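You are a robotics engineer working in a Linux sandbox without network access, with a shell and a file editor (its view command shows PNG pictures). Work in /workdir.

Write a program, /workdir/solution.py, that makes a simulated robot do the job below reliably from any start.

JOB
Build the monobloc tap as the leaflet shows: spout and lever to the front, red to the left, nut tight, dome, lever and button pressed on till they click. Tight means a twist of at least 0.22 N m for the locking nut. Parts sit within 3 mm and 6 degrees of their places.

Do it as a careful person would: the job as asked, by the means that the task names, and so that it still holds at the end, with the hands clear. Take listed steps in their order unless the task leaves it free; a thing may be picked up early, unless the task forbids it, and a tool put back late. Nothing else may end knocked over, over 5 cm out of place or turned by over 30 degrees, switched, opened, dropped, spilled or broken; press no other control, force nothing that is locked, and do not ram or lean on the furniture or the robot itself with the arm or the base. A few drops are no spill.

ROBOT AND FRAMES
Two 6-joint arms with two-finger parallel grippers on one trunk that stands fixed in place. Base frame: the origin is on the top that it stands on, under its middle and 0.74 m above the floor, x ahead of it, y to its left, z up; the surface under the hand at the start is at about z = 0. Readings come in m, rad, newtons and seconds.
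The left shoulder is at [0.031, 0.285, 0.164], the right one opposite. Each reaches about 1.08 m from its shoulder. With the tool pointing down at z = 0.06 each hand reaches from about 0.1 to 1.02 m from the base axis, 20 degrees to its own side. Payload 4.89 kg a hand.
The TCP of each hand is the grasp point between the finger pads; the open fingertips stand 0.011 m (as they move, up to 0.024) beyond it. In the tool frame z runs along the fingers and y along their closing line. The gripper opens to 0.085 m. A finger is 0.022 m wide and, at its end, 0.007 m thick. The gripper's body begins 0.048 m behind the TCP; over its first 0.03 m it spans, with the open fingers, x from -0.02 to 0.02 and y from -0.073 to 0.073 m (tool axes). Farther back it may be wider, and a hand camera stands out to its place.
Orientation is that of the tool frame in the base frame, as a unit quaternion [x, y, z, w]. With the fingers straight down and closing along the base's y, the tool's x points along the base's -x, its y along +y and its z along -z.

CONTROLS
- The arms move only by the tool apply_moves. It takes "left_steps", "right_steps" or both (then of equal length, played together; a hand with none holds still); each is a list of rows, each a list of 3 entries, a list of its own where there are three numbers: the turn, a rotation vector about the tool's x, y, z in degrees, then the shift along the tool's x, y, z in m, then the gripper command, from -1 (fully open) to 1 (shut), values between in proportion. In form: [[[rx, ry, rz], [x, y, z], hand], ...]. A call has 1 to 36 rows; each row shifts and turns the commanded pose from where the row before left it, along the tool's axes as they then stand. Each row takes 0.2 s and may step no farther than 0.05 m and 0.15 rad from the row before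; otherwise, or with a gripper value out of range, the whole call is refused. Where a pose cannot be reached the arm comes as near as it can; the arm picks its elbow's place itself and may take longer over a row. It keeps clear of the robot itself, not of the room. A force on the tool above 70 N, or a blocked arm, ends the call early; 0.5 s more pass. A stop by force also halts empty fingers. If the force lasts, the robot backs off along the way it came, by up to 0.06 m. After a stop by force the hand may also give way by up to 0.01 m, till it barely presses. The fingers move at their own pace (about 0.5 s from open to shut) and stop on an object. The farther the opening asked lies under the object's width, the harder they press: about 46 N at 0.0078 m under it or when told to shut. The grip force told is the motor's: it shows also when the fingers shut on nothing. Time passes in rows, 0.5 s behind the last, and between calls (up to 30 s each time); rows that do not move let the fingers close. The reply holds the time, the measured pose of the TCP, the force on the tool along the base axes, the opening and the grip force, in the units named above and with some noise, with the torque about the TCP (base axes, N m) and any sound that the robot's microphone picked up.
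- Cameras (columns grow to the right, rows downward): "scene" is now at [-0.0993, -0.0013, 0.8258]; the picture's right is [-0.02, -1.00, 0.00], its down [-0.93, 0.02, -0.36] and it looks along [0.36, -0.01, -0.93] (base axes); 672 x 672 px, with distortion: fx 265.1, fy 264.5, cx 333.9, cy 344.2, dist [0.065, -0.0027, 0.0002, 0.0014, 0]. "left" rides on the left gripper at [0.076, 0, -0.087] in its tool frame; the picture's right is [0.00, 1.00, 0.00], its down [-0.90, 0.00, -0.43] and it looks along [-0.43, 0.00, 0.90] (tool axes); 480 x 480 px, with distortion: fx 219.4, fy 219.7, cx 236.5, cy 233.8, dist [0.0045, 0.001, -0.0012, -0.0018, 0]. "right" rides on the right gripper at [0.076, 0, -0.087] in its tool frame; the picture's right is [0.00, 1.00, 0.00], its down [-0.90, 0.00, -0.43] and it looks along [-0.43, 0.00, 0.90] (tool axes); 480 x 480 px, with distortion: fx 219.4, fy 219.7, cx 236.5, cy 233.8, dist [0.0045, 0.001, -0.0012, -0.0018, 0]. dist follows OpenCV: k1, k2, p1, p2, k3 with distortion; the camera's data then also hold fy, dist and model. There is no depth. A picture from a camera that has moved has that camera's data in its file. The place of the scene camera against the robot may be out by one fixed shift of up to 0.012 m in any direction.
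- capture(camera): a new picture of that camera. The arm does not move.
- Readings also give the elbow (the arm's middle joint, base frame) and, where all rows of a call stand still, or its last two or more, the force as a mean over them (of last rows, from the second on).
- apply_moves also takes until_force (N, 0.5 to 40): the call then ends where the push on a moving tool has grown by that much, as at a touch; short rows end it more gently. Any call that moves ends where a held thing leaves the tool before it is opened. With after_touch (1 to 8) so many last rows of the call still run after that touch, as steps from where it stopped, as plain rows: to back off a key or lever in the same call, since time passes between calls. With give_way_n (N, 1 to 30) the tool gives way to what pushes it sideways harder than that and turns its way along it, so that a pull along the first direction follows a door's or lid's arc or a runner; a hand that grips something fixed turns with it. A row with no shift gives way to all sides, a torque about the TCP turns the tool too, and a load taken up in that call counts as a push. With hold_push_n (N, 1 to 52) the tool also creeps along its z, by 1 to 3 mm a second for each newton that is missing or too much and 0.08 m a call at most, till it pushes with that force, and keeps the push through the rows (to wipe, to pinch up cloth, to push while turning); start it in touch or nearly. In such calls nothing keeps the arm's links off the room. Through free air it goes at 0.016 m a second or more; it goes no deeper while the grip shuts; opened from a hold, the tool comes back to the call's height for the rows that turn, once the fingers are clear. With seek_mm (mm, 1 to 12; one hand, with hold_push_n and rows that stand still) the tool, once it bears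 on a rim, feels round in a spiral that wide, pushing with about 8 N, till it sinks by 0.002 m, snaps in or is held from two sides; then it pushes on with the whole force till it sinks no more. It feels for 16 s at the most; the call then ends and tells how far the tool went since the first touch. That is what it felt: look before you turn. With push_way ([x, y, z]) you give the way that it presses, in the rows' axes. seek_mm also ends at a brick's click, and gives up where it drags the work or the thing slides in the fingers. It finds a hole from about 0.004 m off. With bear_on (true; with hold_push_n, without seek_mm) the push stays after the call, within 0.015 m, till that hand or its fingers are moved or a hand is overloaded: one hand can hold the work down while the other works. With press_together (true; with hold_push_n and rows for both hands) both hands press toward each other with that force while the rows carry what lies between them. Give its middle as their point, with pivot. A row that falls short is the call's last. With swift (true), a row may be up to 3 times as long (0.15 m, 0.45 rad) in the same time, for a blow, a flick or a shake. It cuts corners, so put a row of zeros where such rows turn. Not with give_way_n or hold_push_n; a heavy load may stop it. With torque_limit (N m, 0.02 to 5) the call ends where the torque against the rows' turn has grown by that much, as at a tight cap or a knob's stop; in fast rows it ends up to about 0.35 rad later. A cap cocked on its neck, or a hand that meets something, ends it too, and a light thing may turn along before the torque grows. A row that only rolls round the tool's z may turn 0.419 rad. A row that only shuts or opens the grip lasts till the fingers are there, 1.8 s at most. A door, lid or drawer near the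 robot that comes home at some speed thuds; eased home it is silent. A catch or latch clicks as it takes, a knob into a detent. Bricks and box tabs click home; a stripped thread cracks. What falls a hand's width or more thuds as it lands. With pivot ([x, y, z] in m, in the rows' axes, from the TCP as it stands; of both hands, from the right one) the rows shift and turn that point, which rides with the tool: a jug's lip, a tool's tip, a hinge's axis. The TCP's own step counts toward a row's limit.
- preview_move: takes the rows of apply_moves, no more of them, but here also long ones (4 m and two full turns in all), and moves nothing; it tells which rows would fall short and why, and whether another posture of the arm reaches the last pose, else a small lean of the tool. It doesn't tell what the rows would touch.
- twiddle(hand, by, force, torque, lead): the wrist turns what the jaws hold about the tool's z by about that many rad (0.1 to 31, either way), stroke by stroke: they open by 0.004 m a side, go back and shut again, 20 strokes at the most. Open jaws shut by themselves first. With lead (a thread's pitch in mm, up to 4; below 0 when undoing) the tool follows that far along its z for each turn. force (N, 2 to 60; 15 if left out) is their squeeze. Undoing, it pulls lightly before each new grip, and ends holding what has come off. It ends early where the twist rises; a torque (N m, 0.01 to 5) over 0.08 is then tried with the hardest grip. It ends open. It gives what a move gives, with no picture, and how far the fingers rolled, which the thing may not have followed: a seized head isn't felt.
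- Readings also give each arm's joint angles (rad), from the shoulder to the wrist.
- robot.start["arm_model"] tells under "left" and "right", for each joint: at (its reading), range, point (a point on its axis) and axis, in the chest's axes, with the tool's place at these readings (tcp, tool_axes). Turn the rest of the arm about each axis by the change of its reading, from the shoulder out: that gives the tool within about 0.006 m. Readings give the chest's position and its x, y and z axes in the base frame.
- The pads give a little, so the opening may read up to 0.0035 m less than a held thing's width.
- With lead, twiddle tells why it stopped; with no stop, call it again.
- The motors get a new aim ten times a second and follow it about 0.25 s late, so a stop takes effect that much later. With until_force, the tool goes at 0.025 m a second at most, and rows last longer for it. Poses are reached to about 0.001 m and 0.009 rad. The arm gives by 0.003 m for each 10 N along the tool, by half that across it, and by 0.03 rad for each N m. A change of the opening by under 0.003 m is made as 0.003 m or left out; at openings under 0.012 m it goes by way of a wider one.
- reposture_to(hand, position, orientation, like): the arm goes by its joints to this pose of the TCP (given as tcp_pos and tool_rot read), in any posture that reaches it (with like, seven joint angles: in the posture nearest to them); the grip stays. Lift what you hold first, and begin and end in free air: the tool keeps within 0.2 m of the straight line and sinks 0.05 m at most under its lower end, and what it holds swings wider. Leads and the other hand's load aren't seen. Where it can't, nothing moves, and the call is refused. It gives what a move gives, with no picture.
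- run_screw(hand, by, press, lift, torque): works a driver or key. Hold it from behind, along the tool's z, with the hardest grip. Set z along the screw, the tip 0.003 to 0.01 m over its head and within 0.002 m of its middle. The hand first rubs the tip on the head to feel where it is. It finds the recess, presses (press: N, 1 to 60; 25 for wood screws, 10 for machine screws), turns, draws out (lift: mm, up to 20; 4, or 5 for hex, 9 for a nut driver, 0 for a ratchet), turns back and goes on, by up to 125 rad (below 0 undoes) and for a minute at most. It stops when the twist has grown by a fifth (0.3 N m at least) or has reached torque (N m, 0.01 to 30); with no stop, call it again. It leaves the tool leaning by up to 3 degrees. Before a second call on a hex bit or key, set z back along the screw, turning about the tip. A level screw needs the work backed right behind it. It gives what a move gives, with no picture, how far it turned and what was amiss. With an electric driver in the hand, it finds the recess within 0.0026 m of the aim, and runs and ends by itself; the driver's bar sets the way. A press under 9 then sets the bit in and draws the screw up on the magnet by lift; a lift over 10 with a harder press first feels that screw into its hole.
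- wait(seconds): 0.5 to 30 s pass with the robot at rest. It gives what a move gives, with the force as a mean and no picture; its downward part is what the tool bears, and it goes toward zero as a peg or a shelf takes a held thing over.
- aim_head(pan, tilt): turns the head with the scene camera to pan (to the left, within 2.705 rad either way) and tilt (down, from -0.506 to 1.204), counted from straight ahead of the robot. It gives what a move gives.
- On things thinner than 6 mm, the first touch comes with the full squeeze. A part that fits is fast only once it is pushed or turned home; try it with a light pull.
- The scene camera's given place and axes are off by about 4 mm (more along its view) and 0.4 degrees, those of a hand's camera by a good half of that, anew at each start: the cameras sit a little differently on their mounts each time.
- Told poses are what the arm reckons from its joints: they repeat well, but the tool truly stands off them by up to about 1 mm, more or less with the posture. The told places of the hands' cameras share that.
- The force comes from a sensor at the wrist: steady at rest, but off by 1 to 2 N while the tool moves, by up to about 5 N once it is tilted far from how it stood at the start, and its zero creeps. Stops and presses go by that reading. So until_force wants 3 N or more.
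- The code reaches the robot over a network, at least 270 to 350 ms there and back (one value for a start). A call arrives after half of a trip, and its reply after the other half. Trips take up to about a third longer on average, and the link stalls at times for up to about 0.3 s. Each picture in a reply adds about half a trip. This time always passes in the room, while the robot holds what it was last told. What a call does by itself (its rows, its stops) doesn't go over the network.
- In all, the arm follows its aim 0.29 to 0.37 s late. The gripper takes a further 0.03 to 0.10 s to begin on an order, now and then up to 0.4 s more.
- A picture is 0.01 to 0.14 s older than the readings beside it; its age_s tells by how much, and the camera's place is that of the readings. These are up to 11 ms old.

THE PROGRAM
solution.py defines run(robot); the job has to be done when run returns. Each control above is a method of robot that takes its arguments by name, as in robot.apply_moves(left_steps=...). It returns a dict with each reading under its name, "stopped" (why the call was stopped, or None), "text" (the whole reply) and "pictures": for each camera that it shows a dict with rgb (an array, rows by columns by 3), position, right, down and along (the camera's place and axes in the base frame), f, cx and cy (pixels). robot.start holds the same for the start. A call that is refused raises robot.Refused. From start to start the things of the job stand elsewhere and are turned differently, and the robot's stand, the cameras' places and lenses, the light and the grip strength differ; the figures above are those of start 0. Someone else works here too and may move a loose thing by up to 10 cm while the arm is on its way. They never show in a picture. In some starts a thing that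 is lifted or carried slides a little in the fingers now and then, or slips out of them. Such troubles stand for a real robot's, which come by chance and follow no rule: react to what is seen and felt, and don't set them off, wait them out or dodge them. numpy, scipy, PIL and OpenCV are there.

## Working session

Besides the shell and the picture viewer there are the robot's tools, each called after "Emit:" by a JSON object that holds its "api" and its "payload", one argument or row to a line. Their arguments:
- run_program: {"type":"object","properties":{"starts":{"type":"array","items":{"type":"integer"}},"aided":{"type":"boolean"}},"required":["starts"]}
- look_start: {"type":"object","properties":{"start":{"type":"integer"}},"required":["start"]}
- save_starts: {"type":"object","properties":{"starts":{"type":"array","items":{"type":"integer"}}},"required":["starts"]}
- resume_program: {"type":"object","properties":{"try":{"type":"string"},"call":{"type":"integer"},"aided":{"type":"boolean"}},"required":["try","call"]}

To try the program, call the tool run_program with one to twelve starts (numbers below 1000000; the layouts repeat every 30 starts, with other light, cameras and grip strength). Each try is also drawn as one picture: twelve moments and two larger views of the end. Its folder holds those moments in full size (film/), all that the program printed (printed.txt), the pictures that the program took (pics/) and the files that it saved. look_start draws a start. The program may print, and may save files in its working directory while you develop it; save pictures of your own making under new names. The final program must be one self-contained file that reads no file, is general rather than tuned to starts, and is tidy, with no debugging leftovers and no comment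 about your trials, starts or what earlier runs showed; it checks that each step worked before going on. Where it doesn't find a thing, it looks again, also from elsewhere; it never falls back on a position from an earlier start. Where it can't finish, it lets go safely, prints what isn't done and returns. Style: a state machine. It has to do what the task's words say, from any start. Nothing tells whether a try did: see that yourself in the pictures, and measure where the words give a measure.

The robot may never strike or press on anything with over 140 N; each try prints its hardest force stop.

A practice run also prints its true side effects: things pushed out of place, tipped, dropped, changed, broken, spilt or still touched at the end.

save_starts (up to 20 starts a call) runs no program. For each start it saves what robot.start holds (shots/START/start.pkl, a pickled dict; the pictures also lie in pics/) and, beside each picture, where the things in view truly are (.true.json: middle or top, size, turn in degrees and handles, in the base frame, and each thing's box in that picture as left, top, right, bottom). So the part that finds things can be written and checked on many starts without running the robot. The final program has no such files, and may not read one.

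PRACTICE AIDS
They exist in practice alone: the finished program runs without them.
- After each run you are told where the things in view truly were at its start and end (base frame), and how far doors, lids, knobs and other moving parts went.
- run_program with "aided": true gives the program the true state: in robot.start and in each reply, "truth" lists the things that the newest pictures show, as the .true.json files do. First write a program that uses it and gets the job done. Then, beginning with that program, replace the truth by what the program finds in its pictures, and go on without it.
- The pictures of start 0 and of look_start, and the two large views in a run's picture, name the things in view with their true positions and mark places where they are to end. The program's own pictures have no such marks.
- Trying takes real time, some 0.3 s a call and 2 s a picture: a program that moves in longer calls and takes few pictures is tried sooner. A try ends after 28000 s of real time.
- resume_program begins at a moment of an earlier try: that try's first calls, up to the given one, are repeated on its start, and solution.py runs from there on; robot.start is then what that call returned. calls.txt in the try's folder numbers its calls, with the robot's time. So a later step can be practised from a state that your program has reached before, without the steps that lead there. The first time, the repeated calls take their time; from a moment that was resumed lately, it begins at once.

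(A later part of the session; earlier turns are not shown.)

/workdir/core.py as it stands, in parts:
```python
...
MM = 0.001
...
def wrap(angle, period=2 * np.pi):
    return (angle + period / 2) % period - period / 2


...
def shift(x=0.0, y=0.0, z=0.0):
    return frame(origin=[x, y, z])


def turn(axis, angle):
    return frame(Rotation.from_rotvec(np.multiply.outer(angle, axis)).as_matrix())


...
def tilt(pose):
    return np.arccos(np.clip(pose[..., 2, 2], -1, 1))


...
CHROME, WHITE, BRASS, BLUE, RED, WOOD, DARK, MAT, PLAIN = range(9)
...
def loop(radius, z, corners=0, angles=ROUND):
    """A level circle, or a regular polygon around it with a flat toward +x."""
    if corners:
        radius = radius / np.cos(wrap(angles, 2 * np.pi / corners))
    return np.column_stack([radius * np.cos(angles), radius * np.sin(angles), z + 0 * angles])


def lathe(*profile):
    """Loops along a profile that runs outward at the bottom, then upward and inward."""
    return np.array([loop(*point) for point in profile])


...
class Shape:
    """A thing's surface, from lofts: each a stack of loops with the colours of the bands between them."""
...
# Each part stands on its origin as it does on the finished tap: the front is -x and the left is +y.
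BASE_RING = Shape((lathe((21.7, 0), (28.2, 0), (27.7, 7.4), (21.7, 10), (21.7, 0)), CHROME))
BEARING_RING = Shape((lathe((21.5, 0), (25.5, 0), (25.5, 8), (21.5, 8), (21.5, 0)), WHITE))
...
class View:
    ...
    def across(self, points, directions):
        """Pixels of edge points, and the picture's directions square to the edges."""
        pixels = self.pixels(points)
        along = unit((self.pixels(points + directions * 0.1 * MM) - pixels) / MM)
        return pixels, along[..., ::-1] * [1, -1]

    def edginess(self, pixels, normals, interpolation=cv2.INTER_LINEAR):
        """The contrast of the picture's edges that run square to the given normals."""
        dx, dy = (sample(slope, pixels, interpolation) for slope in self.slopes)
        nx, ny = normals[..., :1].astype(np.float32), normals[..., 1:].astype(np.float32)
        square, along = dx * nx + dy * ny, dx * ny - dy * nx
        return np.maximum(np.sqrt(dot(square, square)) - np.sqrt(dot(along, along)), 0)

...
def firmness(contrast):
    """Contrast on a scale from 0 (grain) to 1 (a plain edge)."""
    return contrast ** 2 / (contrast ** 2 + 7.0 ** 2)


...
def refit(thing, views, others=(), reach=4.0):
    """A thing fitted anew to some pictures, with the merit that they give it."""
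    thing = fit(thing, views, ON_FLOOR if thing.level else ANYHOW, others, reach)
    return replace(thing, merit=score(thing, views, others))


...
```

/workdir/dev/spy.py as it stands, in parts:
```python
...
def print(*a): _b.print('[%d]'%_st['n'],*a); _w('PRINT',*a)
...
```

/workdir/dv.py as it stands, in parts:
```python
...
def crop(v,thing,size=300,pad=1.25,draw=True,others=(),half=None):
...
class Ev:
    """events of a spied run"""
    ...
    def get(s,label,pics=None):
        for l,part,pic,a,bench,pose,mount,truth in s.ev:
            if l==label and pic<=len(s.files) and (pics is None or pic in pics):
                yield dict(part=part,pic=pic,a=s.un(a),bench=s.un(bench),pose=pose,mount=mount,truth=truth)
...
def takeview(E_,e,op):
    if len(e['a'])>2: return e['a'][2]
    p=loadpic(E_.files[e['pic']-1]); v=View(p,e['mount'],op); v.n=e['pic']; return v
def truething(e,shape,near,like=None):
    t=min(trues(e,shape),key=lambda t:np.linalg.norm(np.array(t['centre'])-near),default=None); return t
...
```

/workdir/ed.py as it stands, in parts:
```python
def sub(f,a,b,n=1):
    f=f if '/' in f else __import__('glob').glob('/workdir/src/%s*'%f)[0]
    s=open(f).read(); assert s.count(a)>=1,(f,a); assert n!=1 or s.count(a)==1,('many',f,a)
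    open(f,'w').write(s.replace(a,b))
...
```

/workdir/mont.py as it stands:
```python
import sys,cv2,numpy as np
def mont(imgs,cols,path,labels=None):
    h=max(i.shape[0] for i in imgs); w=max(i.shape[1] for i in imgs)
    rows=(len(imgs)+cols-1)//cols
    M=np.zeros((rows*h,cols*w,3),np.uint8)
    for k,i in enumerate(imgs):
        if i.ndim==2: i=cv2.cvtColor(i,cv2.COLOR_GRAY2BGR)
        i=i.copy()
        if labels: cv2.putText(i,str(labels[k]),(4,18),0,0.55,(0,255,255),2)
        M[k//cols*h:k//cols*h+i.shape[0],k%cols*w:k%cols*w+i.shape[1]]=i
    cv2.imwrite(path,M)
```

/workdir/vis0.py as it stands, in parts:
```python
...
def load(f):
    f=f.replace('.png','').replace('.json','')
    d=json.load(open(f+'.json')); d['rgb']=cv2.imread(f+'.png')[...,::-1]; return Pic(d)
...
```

```bash
cd /workdir && cat build.py ed.py dev/spy.py dev/drop.py lg.py sm.py dv.py
```

```text
import glob,sys
parts=[open(f).read() for f in sorted(glob.glob('/workdir/src/*.py'))]
txt=''.join(parts).rstrip()+'\n'
open('/workdir/core.py','w').write(txt)
for f in sys.argv[1:]: txt+='\n\n'+open(f).read()
open('/workdir/solution.py','w').write(txt)
def sub(f,a,b,n=1):
    f=f if '/' in f else __import__('glob').glob('/workdir/src/%s*'%f)[0]
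    s=open(f).read(); assert s.count(a)>=1,(f,a); assert n!=1 or s.count(a)==1,('many',f,a)
    open(f,'w').write(s.replace(a,b))
def between(f,a,b,new):
    f=f if '/' in f else __import__('glob').glob('/workdir/src/%s*'%f)[0]
    s=open(f).read(); i=s.index(a); j=s.index(b,i) if b else len(s); open(f,'w').write(s[:i]+new+s[j:])
import builtins as _b, time as _t, pickle as _pk, traceback as _tb
_SH={'chrome base ring':BASE_RING,'bearing ring':BEARING_RING,'swivel spout':SPOUT,'tap cartridge':CARTRIDGE,'locking nut':NUT,'chrome dome':DOME,'tap lever':LEVER,'red and blue button':BUTTON,'spout rest':REST,'mixer tap carton':CARTON,'leaflet':LEAFLET,'block':BLOCK}
_NM={v:k for k,v in _SH.items()}
_CAP=750
_log=open('log.txt','w'); _ev=[]; _st={'n':0,'pic':0,'t':0,'truth':[]}
def _w(*a): _b.print(*a,file=_log,flush=True)
def print(*a): _b.print('[%d]'%_st['n'],*a); _w('PRINT',*a)
def _f(x):
    if isinstance(x,Thing): return '%s(%s y%.1f t%.1f m%.2f%s)'%(_NM[x.shape].split()[-1] if x.shape is not BASE_RING else 'base',' '.join('%.1f'%v for v in x.middle/MM),heading(x.pose)/DEG,tilt(x.pose)/DEG,x.merit,'' if x.level else ' L')
    if isinstance(x,View): return 'pic%d'%x.n
    if isinstance(x,(float,np.floating)): return '%.4f'%x
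    if isinstance(x,np.ndarray) and x.ndim==1: return '['+' '.join('%.4f'%v for v in x)+']'
    if isinstance(x,(list,tuple)): return '['+' '.join(map(_f,x))+']'
    return str(x)
def _p(x):
    if isinstance(x,Thing): return ('thing',_NM[x.shape],x.pose,x.level,x.merit)
    if isinstance(x,View): return ('view',x.n,x.pose,x.op)
    if isinstance(x,(list,tuple)): return [_p(y) for y in x]
    return x
def _truth(shape): return ' '.join('TRUE(%s y%.0f t%.0f)'%(' '.join('%.0f'%(v/MM) for v in t['centre']),wrap(t['yaw']+90,360),t.get('tilt',0)) for t in _st['truth'] if _SH.get(t['name']) is shape)
class _Spy:
    def __init__(s,r): s.r=r; s.start=r.start; s.Refused=r.Refused
    def __getattr__(s,k):
        def call(**kw):
            _st['n']+=1
            if _st['n']>_CAP: raise SystemError('call cap')
            try: o=getattr(s.r,k)(**kw)
            except s.Refused as e: _w('  #%d %s REFUSED %s'%(_st['n'],k,e)); raise
            if k=='capture':
                _st['pic']+=1
                if 'truth' in o: _st['truth']=o['truth']
            elif k!='preview_move':
                h=kw.get('hand') or ('left' if 'left_steps' in kw else 'right'); rows=kw.get(h+'_steps',[])
                _w('  #%d t%.0f %s %s%d %s -> %s F%s T%s w%.1f %s %s'%(_st['n'],o['time_s'],'' if k=='apply_moves' else k,h[0],len(rows),{a:b for a,b in kw.items() if 'steps' not in a and a not in('hand','push_way')} or '',
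                   ' '.join('%.1f'%(v/MM) for v in o[h+'_tcp_pos']),np.round(o[h+'_force'],1).tolist(),np.round(o[h+'_wrist_torque'],2).tolist(),o[h+'_gripper_width']/MM,o.get('heard') or '',(o.get('stopped') or '')[:90]))
            return o
        return call
def _note(self,label,*a):
    _w(label.upper(),*map(_f,a),_truth(self.part.shape) if self.todo else '')
    _ev.append((label,self.part.name if self.todo else '',_st['pic'],_p(a),_p(list(self.bench)),self.hand.pose,self.hand.mount,_st['truth']))
    _pk.dump(_ev,open('events.pkl','wb'))
Job.note=_note
_look=Hand.look
def _lk(self):
    v=_look(self); v.n=_st['pic']; v.op=self.width; return v
Hand.look=_lk
_scan=Job.scan
def _sc(self,views):
    t=_t.process_time(); _scan(self,views); self.note('scan',views,self.bench.loose,round(_t.process_time()-t,1))
Job.scan=_sc
def _wrap(name):
    f=getattr(Job,name)
    def g(self):
        _w('== %s %s #%d cpu%.0f'%(name,self.part.name if self.todo else '',_st['n'],_t.process_time())); return f(self)
    setattr(Job,name,g)
for _n in 'survey calibrate locate approach take set_down bring insert screw examine press recover finish give_up align uncover adopt take_off'.split():
    if hasattr(Job,_n): _wrap(_n)
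def run(robot):
    try: Job(_Spy(robot)).run()
    except Exception: _w(_tb.format_exc()); raise
# practice only: drops each part once on purpose, to exercise finding and righting
_CAP=1250
_bring=Job.bring; _dropped=set()
def _dropping(self):
    h=self.hand
    if self.part.name in _dropped or self.part.name=='upper bearing ring': return _bring(self)
    _dropped.add(self.part.name)
    rng=np.random.default_rng(int(abs(self.robot.start['left_tcp_pos'][0]*1e6+self.robot.start['pictures']['scene']['f']*1e3))+len(_dropped))
    pitch=rng.choice([30,50,70,90,110])*DEG
    for k in range(200):
        spot=np.array([rng.uniform(.25,.48),h.side*rng.uniform(-.05,.3),rng.uniform(.08,.16)+.06*(self.part.shape is SPOUT)])
        if cKDTree(np.vstack([o.skin for o in self.bench])[:,:2]).query(spot[:2])[0]<(.03 if k<150 else 0): continue
        pose=moved(turn(UP,rng.uniform(-3.1,3.1))@turn(Y,pitch*(1 if k<100 else .6))@HAND_DOWN,spot); P=Posture(h.side,pose)
        if h.body_gaps(P,.085)[0]>.01 and h.bench_gaps(P,.085,h.load)[0]>.03 and h.route(pose) is not None: break
    else: return _bring(self)
    h.go(pose); h.load=None; h.grip(.085); _w('DROPPED',self.part.name,'pitch %.0f'%(180-tilt(pose)/DEG),_f(spot))
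    raise Lost('dropped on purpose')
Job.bring=_dropping
import sys,re
# lg.py run from_call to_call [-v]: compact log
f,a,b=sys.argv[1],int(sys.argv[2]),int(sys.argv[3]); v='-v' in sys.argv; n=0
for l in open('runs/%s/log.txt'%f):
    m=re.search(r'#(\d+)',l[:60])
    if m: n=int(m.group(1))
    if n>b: break
    if n<a: continue
    if l.startswith('  #'):
        if not v and not re.search(r'stopped|snap|REFUSED|twiddle|hold_push|thud|click|crack',l): continue
        l=re.sub(r'stopped in row (\d+) \(\w+ hand\): ',r'STOP\1 ',l); l=re.sub(r'the force on the tool changed.*','force',l); l=re.sub(r' T\[.*?\]','',l) if '-t' not in sys.argv else l
    if l.startswith('SCAN'):
        if '-s' not in sys.argv: continue
    print(l.rstrip()[:420 if l.startswith('SCAN') else 200])
import sys,re
# sm.py run from to: states, takes, sets, prints only
f,a,b=sys.argv[1],int(sys.argv[2]),int(sys.argv[3]); n=0
for l in open('runs/%s/log.txt'%f):
    m=re.search(r'#(\d+)',l[:60])
    if m: n=int(m.group(1))
    if n>b: break
    if n<a: continue
    if l.startswith('=='): st=l.split()[1]; cur=' '.join(l.split('#')[0].split()[2:]); continue
    if l.startswith('SCAN'):
        key={'ring':'base' if cur.startswith('base') else 'ring'}.get(cur.split()[-1] if cur else '',cur.split()[-1] if cur else '')
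        if st=='approach' and '-a' not in sys.argv: continue
        print('#%d %s'%(n,st),re.match(r'SCAN (\[.*?\])',l).group(1),*re.findall(key+r'\(.*?\)',l),*re.findall(r'TRUE\(.*?\)',l))
    elif l.startswith('TAKE'): print('#%d TAKE'%n,*re.findall(r'\w+\(.*?\)',l)[1:])
    elif l.startswith('INSPECT'):
        T=re.findall(r'\w+\(.*?\)',l); print('#%d %s'%(n,st),l.split()[1],T[0],*([T[1],'SLID'] if ' True' in l else []),*T[2:])
    elif re.match('PRINT|DROP|EXAM|Trace',l) or 'thud' in l or 'blocked' in l: print('#%d'%n,l.strip()[:170])
import json,glob,os,pickle,time,sys
from core import *
from mont import mont
exec(open("/workdir/dev/collect.py").read().split("def look_pose")[0])
def loadpic(f):
    f=f.replace('.png',''); d=json.load(open(f+'.json')); d['rgb']=cv2.imread(f+'.png')[...,::-1]; return d
def loadrun(run):
    """list of (label, cam, picture dict, width)"""
    fs=[f for f in sorted(glob.glob(run+'/pics/*.png')) if '/000_' not in f]
    src=run+'/log.txt' if os.path.exists(run+'/log.txt') else run+'/printed.txt'
    L=[l.split() for l in open(src) if l.startswith('PIC')]
    assert len(fs)==len(L),(len(fs),len(L))
    return [(l[1],l[2],loadpic(f),float(l[3]) if l[2]!='scene' else None) for f,l in zip(fs,L)]
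def crop(v,thing,size=300,pad=1.25,draw=True,others=(),half=None):
    c=v.pixels(thing.middle); h=half or pad*thing.shape.radius/np.linalg.norm(thing.middle-v.eye)*v.focus[0]; k=size/2/h
    M=np.array([[k,0,size/2-k*c[0]],[0,k,size/2-k*c[1]]])
    im=cv2.warpAffine(np.clip(v.rgb*(0.6+0.4*v.clear[...,None])*1.15,0,255)[...,::-1].astype(np.uint8),M,(size,size),flags=cv2.INTER_CUBIC)
    if draw:
        p,_,_=v.outline(thing,others)
        if len(p):
            for q in v.pixels(carry(thing.pose,p))@M[:,:2].T+M[:,2]: cv2.circle(im,(int(q[0]*16),int(q[1]*16)),14,(255,0,255),-1,cv2.LINE_AA,4)
    return im
FLAT=np.array([0.01,0.01,0,0,0,0.1]); MOUNT=np.array([2*MM]*3+[0.25*DEG]*3)
def calib(run,block=None):
    block=block or BLOCK
    P=loadrun(run); tap=np.array([float(x) for x in [l for l in open(run+'/log.txt' if os.path.exists(run+'/log.txt') else run+'/printed.txt') if l.startswith('TAP')][0][4:].strip('[] \n').split()]); out={}
    for cam in('left','right'):
        V=[View(p,opening=w) for l,c,p,w in P if l=='block' and c==cam]
        b=Thing(block,frame(origin=tap))
        b=max([fit(Thing(block,moved(b.pose,[dx,dy,0])),V,FLAT,reach=10) for dx in(-.008,.008) for dy in (-.008,.008)],key=lambda t:edge_score(t,V))
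        b=fit(b,V,FLAT,reach=5,mount_leeway=MOUNT); b=fit(b,V,FLAT,reach=2,mount_leeway=MOUNT)
        out[cam]=(inverse(V[0].told)@V[0].pose,b,V)
    return P,out
def closeups(D,name):
    """(run, truth, [views])"""
    for run,d in D.items():
        for t in d['things']:
            if t['name']!=name: continue
            V=[View(p,d['mount'][c],w) for l,c,p,w in d['P'] if l==name.replace(' ','_')]
            c=np.array(t['centre']); V=[v for v in V if np.linalg.norm(v.pixels(c)-[240,180])<80]
            if V: yield run,t,V
def objs(d):
    out=[('block',Thing(BLOCK,d['block']))]+[(k,Thing(SH[k],p)) for k,p in d['objs'][1:]]
    return out+[(t['name'],Thing(SH[t['name']],tpose(t))) for t in d['things'] if t['name'] in('leaflet','mixer tap carton')]
def views(d,pred=lambda l:True):
    return [(l,View(p,d['mount'].get(c,np.eye(4)),w)) for l,c,p,w in d['P'] if pred(l)]
SH['block']=BLOCK
class Ev:
    """events of a spied run"""
    def __init__(s,run):
        s.run='/workdir/runs/'+run; s.ev=pickle.load(open(s.run+'/events.pkl','rb'))
        s.files=sorted([f for f in glob.glob(s.run+'/pics/*.png') if '/000_' not in f],key=lambda f:int(os.path.basename(f).split('_')[0]))
    def un(s,x):
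        if isinstance(x,tuple) and x and isinstance(x[0],str) and x[0]=='thing': return Thing(SH[x[1]],x[2],x[3],x[4])
        if isinstance(x,tuple) and x and isinstance(x[0],str) and x[0]=='view':
            v=View(loadpic(s.files[x[1]-1]),opening=x[3]); v.pose=x[2]; v.n=x[1]; v.op=x[3]; return v
        if isinstance(x,list): return [s.un(y) for y in x]
        return x
    def get(s,label,pics=None):
        for l,part,pic,a,bench,pose,mount,truth in s.ev:
            if l==label and pic<=len(s.files) and (pics is None or pic in pics):
                yield dict(part=part,pic=pic,a=s.un(a),bench=s.un(bench),pose=pose,mount=mount,truth=truth)
def trues(e,shape): return [t for t in e['truth'] if SH.get(t['name']) is shape]
def takeview(E_,e,op):
    if len(e['a'])>2: return e['a'][2]
    p=loadpic(E_.files[e['pic']-1]); v=View(p,e['mount'],op); v.n=e['pic']; return v
def truething(e,shape,near,like=None):
    t=min(trues(e,shape),key=lambda t:np.linalg.norm(np.array(t['centre'])-near),default=None); return t
class FakeRobot:
    def __init__(s,st): s.start=st
    def preview_move(s,**k): return {}
def fakejob(e,side):
    """a Job in the state of an event"""
    job=Job(FakeRobot(pickle.load(open('/workdir/shots/0/start.pkl','rb'))))
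    B=e['bench']; job.bench.fixtures=[o for o in B if o.shape in(BLOCK,LEAFLET,CARTON,REST)]
    n=[p.name for p in PARTS].index(e['part']); rest=[o for o in B if o not in job.bench.fixtures]
    job.bench.built,job.bench.loose,job.todo=rest[:n],rest[n:],PARTS[n:]
    for h in job.hands:
        h.tap=B[0].pose; h.rest=h.aim=h.pose=moved(HAND_DOWN,[0.36,h.side*0.56,0.36])
    job.hand=job.hands[side!='l']; job.hand.aim=job.hand.pose=e['pose']; job.hand.mount=e['mount']
    return job
```

```bash
cd /workdir && python3 build.py dev/spy.py && ls runs | tr '\n' ' ' && grep -H -B3 "slipped" runs/019*/log.txt runs/020*/log.txt runs/021*/log.txt | cut -c1-220 | head -60
```

```text
002_start1 004_start4 005_start4 006_start4 007_start5 008_start20 009_start0 010_start8 011_start8 012_start8 013_start8 014_start8 015_start0 015_start1 015_start10 015_start3 016_start0 016_start1 016_start3 017_start10 017_start12 017_start15 017_start18 017_start21 017_start27 017_start29 017_start5 018_start0 018_start1 019_start1 019_start4 020_start0 020_start1 020_start2 020_start3 020_start5 020_start6 021_start37 021_start38 021_start39 021_start41 runs/019_start4/log.txt-  #123 t290  l3  -> 255.2 158.1 94.7 F[0.6, -1.0, -0.1] T[0.14, 0.1, -0.01] w8.8  
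runs/019_start4/log.txt-== bring cartridge #123 cpu27
runs/019_start4/log.txt-  #124 t293  l16  -> 345.5 19.0 221.4 F[0.4, -0.4, 1.3] T[0.03, 0.06, 0.0] w0.0 thud stopped in row 14 (left hand): the held thing left the tool; the commanded pose is now the
runs/019_start4/log.txt:PRINT cartridge: it slipped out of the fingers
--
runs/020_start0/log.txt-  #69 t187  r3  -> 351.8 -342.9 76.7 F[-0.6, -0.3, -3.1] T[0.05, -0.16, 0.0] w20.8  
runs/020_start0/log.txt-== bring spout #69 cpu20
runs/020_start0/log.txt-  #70 t190  r36  -> 344.6 -289.6 109.4 F[-0.4, -1.1, -0.3] T[0.16, -0.07, -0.02] w11.2  stopped in row 14 (right hand): the held thing left the tool; the commanded pose is now th
runs/020_start0/log.txt:PRINT spout: it slipped out of the fingers
--
runs/020_start0/log.txt-  #107 t283  l3  -> 136.6 90.2 42.3 F[-0.5, 0.0, -0.5] T[-0.01, -0.07, 0.03] w50.4  
runs/020_start0/log.txt-== bring upper bearing ring #107 cpu31
runs/020_start0/log.txt-  #108 t287  l20  -> 271.5 -33.1 168.1 F[-0.7, 0.2, 0.2] T[-0.03, -0.13, 0.02] w41.9 thud stopped in row 14 (left hand): the held thing left the tool; the commanded pose is now the
runs/020_start0/log.txt:PRINT upper bearing ring: it slipped out of the fingers
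--
runs/020_start3/log.txt-  #195 t535  l3  -> 370.8 389.5 48.2 F[0.1, -0.1, -0.7] T[0.03, 0.0, -0.01] w52.5  
runs/020_start3/log.txt-== bring dome #195 cpu40
runs/020_start3/log.txt-  #196 t539  l23  -> 372.6 193.4 193.4 F[-0.2, -0.2, -0.2] T[0.03, -0.02, -0.01] w43.7 thud stopped in row 15 (left hand): the held thing left the tool; the commanded pose is now the
runs/020_start3/log.txt:PRINT dome: it slipped out of the fingers
--
runs/021_start39/log.txt-  #119 t264  r2  -> 414.3 -198.9 42.9 F[-1.0, -0.3, 1.2] T[0.06, -0.18, -0.01] w20.9  
runs/021_start39/log.txt-  #120 t266  r3  -> 414.6 -199.4 62.2 F[-0.5, -0.4, -2.4] T[0.02, -0.06, -0.04] w20.9  
runs/021_start39/log.txt-  #121 t268  r19  -> 412.6 -205.1 107.0 F[-0.7, -0.6, 0.8] T[0.1, -0.11, -0.02] w11.0  stopped in row 5 (right hand): the held thing left the tool; the commanded pose is now the
runs/021_start39/log.txt:PRINT spout: it slipped out of the fingers
--
runs/021_start41/log.txt-  #114 t254  l3  -> 373.7 52.1 41.5 F[0.2, 0.0, -1.0] T[-0.01, 0.02, -0.02] w50.3  
runs/021_start41/log.txt-== bring lower bearing ring #114 cpu30
runs/021_start41/log.txt-  #115 t257  l17  -> 346.1 -31.6 201.4 F[-0.2, 0.2, -0.1] T[-0.04, -0.02, -0.01] w41.7 thud stopped in row 12 (left hand): the held thing left the tool; the commanded pose is now the
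runs/021_start41/log.txt:PRINT lower bearing ring: it slipped out of the fingers
```

```bash
cd /workdir && cat shots/0/pics/*scene*.true.json | python3 -c "
import json,sys
d=json.load(sys.stdin)
for t in (d if isinstance(d,list) else d.get('things',d)): print({k:v for k,v in t.items() if k!='box'})
" | cut -c1-260; ls runs/021_start41
```

```text
{'name': 'chrome base ring', 'centre': [0.322, 0.32, 0.005], 'size': [0.057, 0.057, 0.01], 'yaw': 58.0, 'tilt': 0, 'foot_top_z': [0.0, 0.01]}
{'name': 'bearing ring', 'centre': [0.137, 0.09, 0.004], 'size': [0.051, 0.051, 0.008], 'yaw': 45.0, 'tilt': 0, 'foot_top_z': [0.0, 0.008]}
{'name': 'bearing ring', 'centre': [0.165, 0.187, 0.004], 'size': [0.051, 0.051, 0.008], 'yaw': -154.0, 'tilt': 0, 'foot_top_z': [0.0, 0.008]}
{'name': 'swivel spout', 'centre': [0.33, -0.343, 0.056], 'size': [0.051, 0.204, 0.093], 'yaw': -90.0, 'tilt': 0, 'foot_top_z': [0.009, 0.102]}
{'name': 'tap cartridge', 'centre': [0.208, -0.151, 0.033], 'size': [0.035, 0.035, 0.066], 'yaw': 4.0, 'tilt': 0, 'foot_top_z': [0.0, 0.066]}
{'name': 'locking nut', 'centre': [0.338, 0.074, 0.013], 'size': [0.047, 0.047, 0.026], 'yaw': -61.0, 'tilt': 0, 'foot_top_z': [0.0, 0.026]}
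{'name': 'chrome dome', 'centre': [0.494, 0.193, 0.018], 'size': [0.053, 0.053, 0.035], 'yaw': -175.0, 'tilt': 0, 'foot_top_z': [0.0, 0.035]}
{'name': 'tap lever', 'centre': [0.457, -0.457, 0.018], 'size': [0.04, 0.113, 0.036], 'yaw': -66.0, 'tilt': 0, 'foot_top_z': [0.0, 0.036]}
{'name': 'red and blue button', 'centre': [0.174, -0.374, 0.005], 'size': [0.018, 0.018, 0.009], 'yaw': -59.0, 'tilt': 0, 'foot_top_z': [0.0, 0.009]}
{'name': 'leaflet', 'centre': [0.599, -0.102, 0.133], 'size': [0.42, 0.193, 0.265], 'yaw': -82.0, 'tilt': 0, 'foot_top_z': [0.0, 0.265]}
calls.txt
events.pkl
film
film.png
log.txt
pics
printed.txt
solution.py
```

```bash
cd /workdir && cat > dev/ringpics.py <<'E'
from dv import *
ims=[]
for run in ['021_start37','021_start38','021_start41','021_start39','020_start1','020_start2','020_start3','020_start5']:
    E_=Ev(run)
    for e in E_.get('take'):
        if e['part']!='base ring': continue
        th=e['a'][1]; v=e['a'][2]; t=truething(e,BASE_RING,th.middle)
        im=crop(v,th,240,draw=False); cv2.putText(im,'%s p%d t%s'%(run[-7:],e['pic'],t and t.get('tilt')),(3,12),0,.4,(255,255,0),1); ims.append(im)
print(len(ims))
rows=[np.hstack((ims[i:i+6]+[0*ims[0]]*6)[:6]) for i in range(0,len(ims),6)]
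cv2.imwrite('/tmp/m.png',np.vstack(rows))
E
./py dev/ringpics.py
```

```text
Traceback (most recent call last):
  File "/workdir/dev/ringpics.py", line 7, in <module>
    th=e['a'][1]; v=e['a'][2]; t=truething(e,BASE_RING,th.middle)
                    ~~~~~~^^^
IndexError: list index out of range
```

View /tmp/m.png

```text
The path /tmp/m.png does not exist. Please provide a valid path.
```

```bash
cd /workdir && sed -i "s/v=e\['a'\]\[2\]/v=takeview(E_,e,.0708)/" dev/ringpics.py && ./py dev/ringpics.py
```

```text
16
```

View /tmp/m.png

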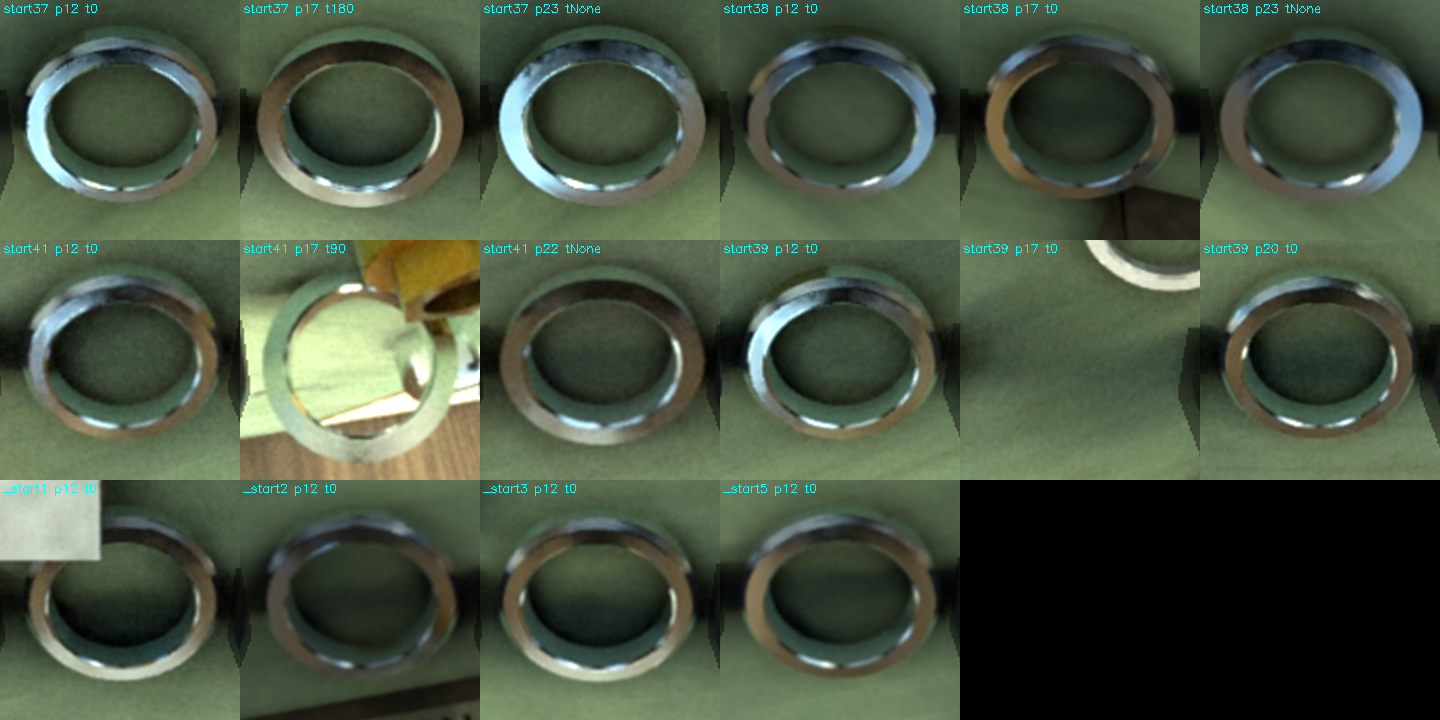

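```bash
cd /workdir && cat > dev/ringprof.py <<'E'
from dv import *
import matplotlib; 
E
./py dev/ringprof.py 2>&1 | tail -1; cat > dev/ringprof.py <<'E'
from dv import *
INNER=Shape((lathe((21.7,10),(21.7,9.99),(21.7,0)),CHROME))
rs=np.arange(19,32,.25); zs=np.arange(0,12,.5)
acc={0:[],180:[]}
for run in ['021_start37','021_start38','021_start41','021_start39','020_start0','020_start6','020_start2','020_start3','020_start5']:
    E_=Ev(run)
    for e in E_.get('take'):
        if e['part']!='base ring': continue
        th=e['a'][1]; v=takeview(E_,e,.0708)
        if tilt(th.pose)>.1 or th.merit<.3: continue
        flipped=(run[-2:],e['pic']) in[('37',17),('37',23),('38',23),('41',22)]
        c=th.pose[:3,3].copy(); a=np.arange(96)*2*np.pi/96
        tow=np.arctan2(*(v.eye-c)[1::-1]); rel=np.abs(wrap(a-tow))
        def ed(c,r,z):
            p=loop(r,z,angles=a)*MM+c; d=np.column_stack([-np.sin(a),np.cos(a),0*a]); px,n=v.across(p,d); return firmness(v.edginess(px,n,cv2.INTER_CUBIC))
        best=max(((ed(c+[dx,dy,0],21.7,10).mean(),dx,dy) for dx in np.arange(-2,2.1,.25)*MM for dy in np.arange(-2,2.1,.25)*MM))
        c=c+[best[1],best[2],0]
        far=np.array([ed(c,r,10)[rel>np.pi*.6].mean() for r in rs]); near=np.array([ed(c,r,10)[rel<np.pi*.4].mean() for r in rs]); side=np.array([ed(c,r,10)[abs(rel-np.pi/2)<.3].mean() for r in rs])
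        def pk(f): return ' '.join('%.2f(%.2f)'%(rs[i],f[i]) for i in range(1,len(rs)-1) if f[i]>f[i-1] and f[i]>=f[i+1] and f[i]>.2)
        print(run,e['pic'],'FLIP' if flipped else 'up  ','%.2f %.1f %.1f'%(best[0],best[1]/MM,best[2]/MM),'far',pk(far),'| near',pk(near),'| side',pk(side))
        acc[180*flipped].append(np.array([[ed(c,r,z)[rel<np.pi*.55].mean() for r in rs] for z in zs]))
for k in acc:
    m=np.mean(acc[k],axis=0); print(k)
    for z,row in zip(zs,m):
        i=np.argmax(row*(rs>27.2)); print('  z%.1f r%.2f %.2f'%(z,rs[i],row[i]),end='')
    print()
E
./py dev/ringprof.py
```

```text
ModuleNotFoundError: No module named 'matplotlib'
021_start37 12 up   0.77 0.0 0.2 far 21.50(0.82) 23.00(0.82) 27.25(0.75) | near 21.50(0.80) 25.75(0.74) 26.25(0.83) 28.50(0.71) | side 19.25(0.35) 21.50(0.80) 22.50(0.62) 26.50(0.88)
021_start37 17 FLIP 0.77 -1.2 0.2 far 21.75(0.80) 24.25(0.65) 29.75(0.79) | near 21.25(0.81) 27.75(0.80) 30.50(0.45) | side 20.25(0.71) 21.00(0.71) 21.75(0.72) 29.00(0.87)
021_start37 23 FLIP 0.80 -0.8 0.8 far 21.75(0.83) 23.25(0.74) 29.50(0.71) | near 21.25(0.70) 21.75(0.74) 23.75(0.34) 25.25(0.22) 28.00(0.65) 29.75(0.25) 31.00(0.45) | side 21.75(0.89) 23.75(0.28) 29.00(0.80)
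021_start38 12 up   0.76 -0.2 0.2 far 20.25(0.62) 22.00(0.72) 26.25(0.48) | near 21.75(0.78) 22.50(0.50) 26.50(0.82) 29.25(0.60) | side 21.50(0.92) 26.00(0.85) 26.50(0.85)
021_start38 17 up   0.69 -0.2 0.2 far 20.00(0.63) 21.75(0.69) 26.00(0.61) | near 21.75(0.70) 23.25(0.21) 26.50(0.68) 29.75(0.47) | side 21.00(0.70) 21.75(0.65) 26.25(0.82) 27.00(0.79)
021_start38 23 FLIP 0.77 0.0 0.0 far 19.50(0.63) 21.75(0.76) 27.75(0.44) | near 21.75(0.74) 22.25(0.68) 23.00(0.67) 28.50(0.75) | side 20.50(0.60) 22.00(0.85) 28.00(0.94)
021_start41 12 up   0.81 0.5 0.2 far 19.50(0.67) 21.75(0.82) 25.50(0.43) | near 21.75(0.82) 27.00(0.76) 30.00(0.56) | side 21.25(0.83) 21.75(0.81) 22.50(0.93) 27.25(0.76)
021_start41 22 FLIP 0.73 -0.8 1.8 far 20.25(0.63) 21.25(0.62) 22.00(0.65) 23.00(0.66) 29.25(0.59) | near 20.00(0.31) 21.75(0.82) 27.75(0.62) 30.75(0.37) | side 19.50(0.71) 20.25(0.67) 21.75(0.72) 23.75(0.34) 27.50(0.47) 29.50(0.49) 31.25(0.23)
021_start39 12 up   0.81 0.8 0.0 far 19.75(0.73) 21.50(0.85) 25.25(0.54) | near 21.75(0.80) 27.00(0.81) 29.75(0.63) | side 20.50(0.64) 21.75(0.82) 26.25(0.92)
021_start39 20 up   0.73 0.2 -0.2 far 20.00(0.69) 21.75(0.82) 25.75(0.63) | near 21.75(0.70) 22.50(0.56) 26.75(0.84) 29.50(0.57) | side 20.25(0.61) 20.75(0.61) 21.50(0.65) 26.00(0.70) 26.50(0.75) 27.25(0.69)
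020_start0 12 up   0.51 -2.0 -0.8 far 20.50(0.55) 23.00(0.45) 27.00(0.73) | near 21.75(0.57) 26.50(0.55) 29.25(0.35) | side 21.00(0.77) 23.00(0.36) 27.00(0.65)
020_start6 16 up   0.87 -0.2 -0.5 far 20.50(0.58) 21.75(0.89) 23.50(0.56) 27.25(0.90) | near 21.75(0.81) 22.75(0.33) 26.25(0.69) 28.00(0.45) 29.25(0.51) 30.25(0.27) | side 20.25(0.67) 21.75(0.92) 23.25(0.54) 26.25(0.59) 27.50(0.73)
020_start2 12 up   0.58 0.0 0.2 far 19.75(0.59) 21.75(0.56) 26.50(0.26) | near 21.75(0.66) 26.50(0.62) 29.25(0.31) | side 20.75(0.50) 21.50(0.45) 26.00(0.73) 26.75(0.77)
020_start3 12 up   0.76 0.5 -1.2 far 21.00(0.83) 21.50(0.81) 22.25(0.72) 26.50(0.94) | near 21.75(0.70) 26.50(0.67) 29.50(0.47) | side 20.75(0.79) 21.75(0.83) 22.50(0.57) 23.00(0.44) 26.75(0.73) 27.50(0.65)
020_start5 12 up   0.67 -0.2 -0.2 far 19.75(0.66) 22.00(0.71) 26.00(0.62) | near 22.00(0.66) 27.00(0.77) 30.00(0.46) | side 21.00(0.84) 26.50(0.79) 27.25(0.84)
0
  z0.0 r28.50 0.41  z0.5 r28.75 0.41  z1.0 r28.75 0.40  z1.5 r28.75 0.39  z2.0 r27.25 0.41  z2.5 r27.25 0.44  z3.0 r27.25 0.48  z3.5 r27.50 0.50  z4.0 r27.50 0.53  z4.5 r27.75 0.55  z5.0 r27.75 0.56  z5.5 r27.75 0.56  z6.0 r28.00 0.54  z6.5 r28.00 0.52  z7.0 r28.25 0.50  z7.5 r28.50 0.47  z8.0 r28.75 0.44  z8.5 r28.75 0.43  z9.0 r27.25 0.42  z9.5 r27.25 0.45  z10.0 r27.25 0.51  z10.5 r27.25 0.57  z11.0 r27.25 0.60  z11.5 r27.25 0.60
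180
  z0.0 r27.25 0.39  z0.5 r27.25 0.41  z1.0 r27.50 0.42  z1.5 r27.75 0.44  z2.0 r27.75 0.45  z2.5 r28.00 0.46  z3.0 r28.00 0.47  z3.5 r28.25 0.48  z4.0 r28.25 0.48  z4.5 r28.50 0.48  z5.0 r29.00 0.50  z5.5 r29.00 0.51  z6.0 r29.25 0.52  z6.5 r29.25 0.50  z7.0 r29.50 0.49  z7.5 r29.50 0.46  z8.0 r28.25 0.48  z8.5 r28.25 0.51  z9.0 r28.50 0.52  z9.5 r28.50 0.55  z10.0 r27.75 0.59  z10.5 r28.00 0.61  z11.0 r28.25 0.63  z11.5 r28.50 0.66
```

```bash
cd /workdir && ./py - <<'E'
from ed import *
sub('15',"lathe((21.7, 0), (28.2, 0), (27.7, 7.4), (21.7, 10), (21.7, 0))","lathe((21.7, 0), (28.4, 0), (28.4, 6.3), (26.4, 10), (21.7, 10), (21.7, 0))")
E
python3 build.py dev/spy.py; cat > dev/ringflip.py <<'E'
from dv import *
FL={'37':(13,14,15,16,17,21,22,23),'38':(21,22,23),'41':(20,21,22)}
for run in ['021_start37','021_start38','021_start41','021_start39','020_start0','020_start6','020_start2','020_start3','020_start5','020_start1','019_start4']:
    E_=Ev(run)
    for lab in('scan','take'):
      for e in E_.get(lab):
        if e['part']!='base ring' or e['pic']<11: continue
        if lab=='take': th=e['a'][1]; V=[takeview(E_,e,.0708)]
        else:
            V=e['a'][0]; th=next((t for t in e['a'][1] if t.shape is BASE_RING),None)
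        if th is None or tilt(th.pose)>.1 or th.merit<.3: continue
        flipped=e['pic'] in FL.get(run[-2:],())
        up=refit(th,V); dn=refit(replace(th,pose=th.pose@shift(z=.01)@turn(X,np.pi)),V)
        print(run,lab,e['pic'],len(V),'FLIP' if flipped else 'up  ','range %.2f'%np.linalg.norm(V[0].eye-th.middle),'up %.2f down %.2f  diff %+.2f'%(up.merit,dn.merit,up.merit-dn.merit),'old %.2f'%th.merit, '!!!' if (up.merit<dn.merit)!=flipped else '')
E
./py dev/ringflip.py
```

```text
021_start37 scan 11 1 up   range 0.23 up 0.75 down 0.57  diff +0.18 old 0.75 
021_start37 scan 13 1 FLIP range 0.30 up 0.44 down 0.76  diff -0.32 old 0.52 
021_start37 scan 15 2 FLIP range 0.25 up 0.44 down 0.71  diff -0.27 old 0.54 
021_start37 scan 16 1 FLIP range 0.23 up 0.39 down 0.60  diff -0.21 old 0.47 
021_start37 scan 21 1 FLIP range 0.24 up 0.41 down 0.72  diff -0.30 old 0.50 
021_start37 scan 22 1 FLIP range 0.23 up 0.44 down 0.78  diff -0.33 old 0.55 
021_start37 take 12 1 up   range 0.13 up 0.65 down 0.56  diff +0.09 old 0.52 
021_start37 take 17 1 FLIP range 0.13 up 0.40 down 0.61  diff -0.20 old 0.45 
021_start37 take 23 1 FLIP range 0.13 up 0.41 down 0.60  diff -0.19 old 0.45 
021_start38 scan 11 1 up   range 0.23 up 0.74 down 0.48  diff +0.26 old 0.70 
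021_start38 scan 13 1 up   range 0.31 up 0.76 down 0.57  diff +0.19 old 0.69 
021_start38 scan 15 2 up   range 0.25 up 0.70 down 0.45  diff +0.25 old 0.64 
021_start38 scan 16 1 up   range 0.23 up 0.66 down 0.51  diff +0.16 old 0.63 
021_start38 scan 21 1 FLIP range 0.24 up 0.39 down 0.74  diff -0.36 old 0.51 
021_start38 scan 22 1 FLIP range 0.23 up 0.44 down 0.79  diff -0.34 old 0.57 
021_start38 take 12 1 up   range 0.13 up 0.58 down 0.39  diff +0.19 old 0.49 
021_start38 take 17 1 up   range 0.13 up 0.54 down 0.38  diff +0.16 old 0.43 
021_start38 take 23 1 FLIP range 0.13 up 0.32 down 0.55  diff -0.23 old 0.39 
021_start41 scan 11 1 up   range 0.23 up 0.68 down 0.53  diff +0.16 old 0.68 
021_start41 scan 20 1 FLIP range 0.25 up 0.47 down 0.77  diff -0.30 old 0.57 
021_start41 scan 21 1 FLIP range 0.23 up 0.40 down 0.57  diff -0.16 old 0.47 
021_start41 take 12 1 up   range 0.13 up 0.57 down 0.46  diff +0.11 old 0.49 
021_start41 take 22 1 FLIP range 0.13 up 0.37 down 0.64  diff -0.27 old 0.45 
021_start39 scan 11 1 up   range 0.22 up 0.74 down 0.54  diff +0.19 old 0.74 
021_start39 scan 13 1 up   range 0.31 up 0.76 down 0.50  diff +0.26 old 0.72 
021_start39 scan 15 2 up   range 0.25 up 0.69 down 0.45  diff +0.23 old 0.66 
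021_start39 scan 16 1 up   range 0.22 up 0.74 down 0.52  diff +0.23 old 0.70 
021_start39 scan 18 1 up   range 0.26 up 0.48 down 0.40  diff +0.08 old 0.47 
021_start39 scan 19 1 up   range 0.22 up 0.68 down 0.40  diff +0.27 old 0.63 
021_start39 take 12 1 up   range 0.13 up 0.62 down 0.42  diff +0.20 old 0.54 
021_start39 take 20 1 up   range 0.13 up 0.63 down 0.41  diff +0.21 old 0.54 
020_start0 scan 11 1 up   range 0.22 up 0.52 down 0.41  diff +0.11 old 0.53 
020_start0 take 12 1 up   range 0.13 up 0.45 down 0.41  diff +0.05 old 0.44 
020_start6 scan 11 1 up   range 0.22 up 0.56 down 0.47  diff +0.10 old 0.54 
020_start6 scan 12 1 up   range 0.31 up 0.55 down 0.48  diff +0.07 old 0.54 
020_start6 scan 14 2 up   range 0.25 up 0.64 down 0.51  diff +0.13 old 0.63 
020_start6 scan 15 1 up   range 0.23 up 0.53 down 0.47  diff +0.06 old 0.51 
020_start6 take 16 1 up   range 0.13 up 0.67 down 0.53  diff +0.14 old 0.53 
020_start2 scan 11 1 up   range 0.22 up 0.65 down 0.49  diff +0.16 old 0.64 
020_start2 take 12 1 up   range 0.13 up 0.43 down 0.25  diff +0.17 old 0.33 
020_start3 scan 11 1 up   range 0.23 up 0.52 down 0.46  diff +0.06 old 0.54 
020_start3 take 12 1 up   range 0.13 up 0.64 down 0.50  diff +0.14 old 0.50 
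020_start5 scan 11 1 up   range 0.23 up 0.64 down 0.45  diff +0.19 old 0.59 
020_start5 take 12 1 up   range 0.13 up 0.56 down 0.40  diff +0.16 old 0.45 
020_start1 scan 11 1 up   range 0.23 up 0.46 down 0.40  diff +0.06 old 0.49 
020_start1 take 12 1 up   range 0.13 up 0.63 down 0.38  diff +0.25 old 0.57 
019_start4 scan 11 1 up   range 0.23 up 0.77 down 0.59  diff +0.18 old 0.74 
019_start4 take 12 1 up   range 0.13 up 0.70 down 0.52  diff +0.18 old 0.60 
```

```bash
cd /workdir && grep -n -B6 -A3 "blocked" runs/021_start37/log.txt runs/021_start41/log.txt | cut -c1-230 | head -50
```

```text
runs/021_start37/log.txt-318-  #297 t629  l3  -> 413.8 16.6 191.8 F[-0.2, 0.9, 0.5] T[-0.14, 0.02, -0.01] w85.1  
runs/021_start37/log.txt-319-  #299 t631  l4  -> 481.8 -102.2 197.1 F[-0.4, 0.5, -1.2] T[-0.07, 0.01, -0.05] w85.1  
runs/021_start37/log.txt-320-SCAN [pic103 pic104] [nut(364.5 327.8 13.7 y-6.1 t0.0 m0.75) ring(450.7 271.5 4.5 y-1.6 t0.1 m0.66) cartridge(237.7 242.9 32.9 y-85.6 t0.1 m0.61) lever(457.6 -347.6 17.6 y-22.8 t0.0 m0.56) button(278.8
runs/021_start37/log.txt-321-  #301 t637  l11  -> 247.0 282.2 256.4 F[0.3, 0.5, -0.4] T[-0.07, 0.09, -0.04] w85.1  
runs/021_start37/log.txt-322-SCAN [pic105] [nut(364.3 327.7 13.7 y-6.9 t0.0 m0.71) ring(450.7 271.5 4.5 y-1.6 t0.1 m0.66) lever(457.6 -347.6 17.6 y-22.8 t0.0 m0.56) button(278.8 -261.8 5.0 y-32.1 t0.0 m0.61) cartridge(238.4 241.9 
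runs/021_start37/log.txt-323-  #303 t641  l8  -> 591.4 242.7 194.1 F[-0.3, 1.3, -0.7] T[-0.18, 0.0, -0.03] w85.1  
runs/021_start37/log.txt:324:  #305 t646  l17  -> 677.8 280.4 291.3 F[-0.6, 0.9, 0.2] T[-0.13, -0.05, -0.01] w85.1  stopped in row 13 (left hand): the arm was blocked (hand on something outside); the comman
runs/021_start37/log.txt:325:PRINT spout: the left arm was stopped: stopped in row 13 (left hand): the arm was blocked (hand on something outside); the commanded pose is now the measured one
runs/021_start37/log.txt-326-== recover spout #305 cpu141
runs/021_start37/log.txt-327-  #306 t647  l1  -> 678.0 280.2 292.5 F[-0.5, 0.2, 0.0] T[-0.07, -0.02, -0.04] w85.1  
runs/021_start37/log.txt-328-== locate spout #306 cpu141
runs/021_start37/log.txt-329-  #307 t649  l4  -> 587.3 227.8 192.4 F[0.0, 0.5, 0.2] T[-0.08, 0.03, -0.07] w85.1  
runs/021_start37/log.txt:330:  #309 t654  l16  -> 678.8 277.5 330.9 F[0.2, 0.7, -0.3] T[-0.11, 0.09, -0.01] w85.1  stopped in row 12 (left hand): the arm was blocked; the commanded pose is now the measured
runs/021_start37/log.txt:331:PRINT spout: the left arm was stopped: stopped in row 12 (left hand): the arm was blocked; the commanded pose is now the measured one
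runs/021_start37/log.txt-332-== give_up spout #309 cpu142
runs/021_start37/log.txt-333-== recover spout #309 cpu142
runs/021_start37/log.txt-334-  #310 t655  l1  -> 678.6 277.4 332.0 F[0.3, 0.5, 0.2] T[-0.06, 0.07, -0.02] w85.1  
```

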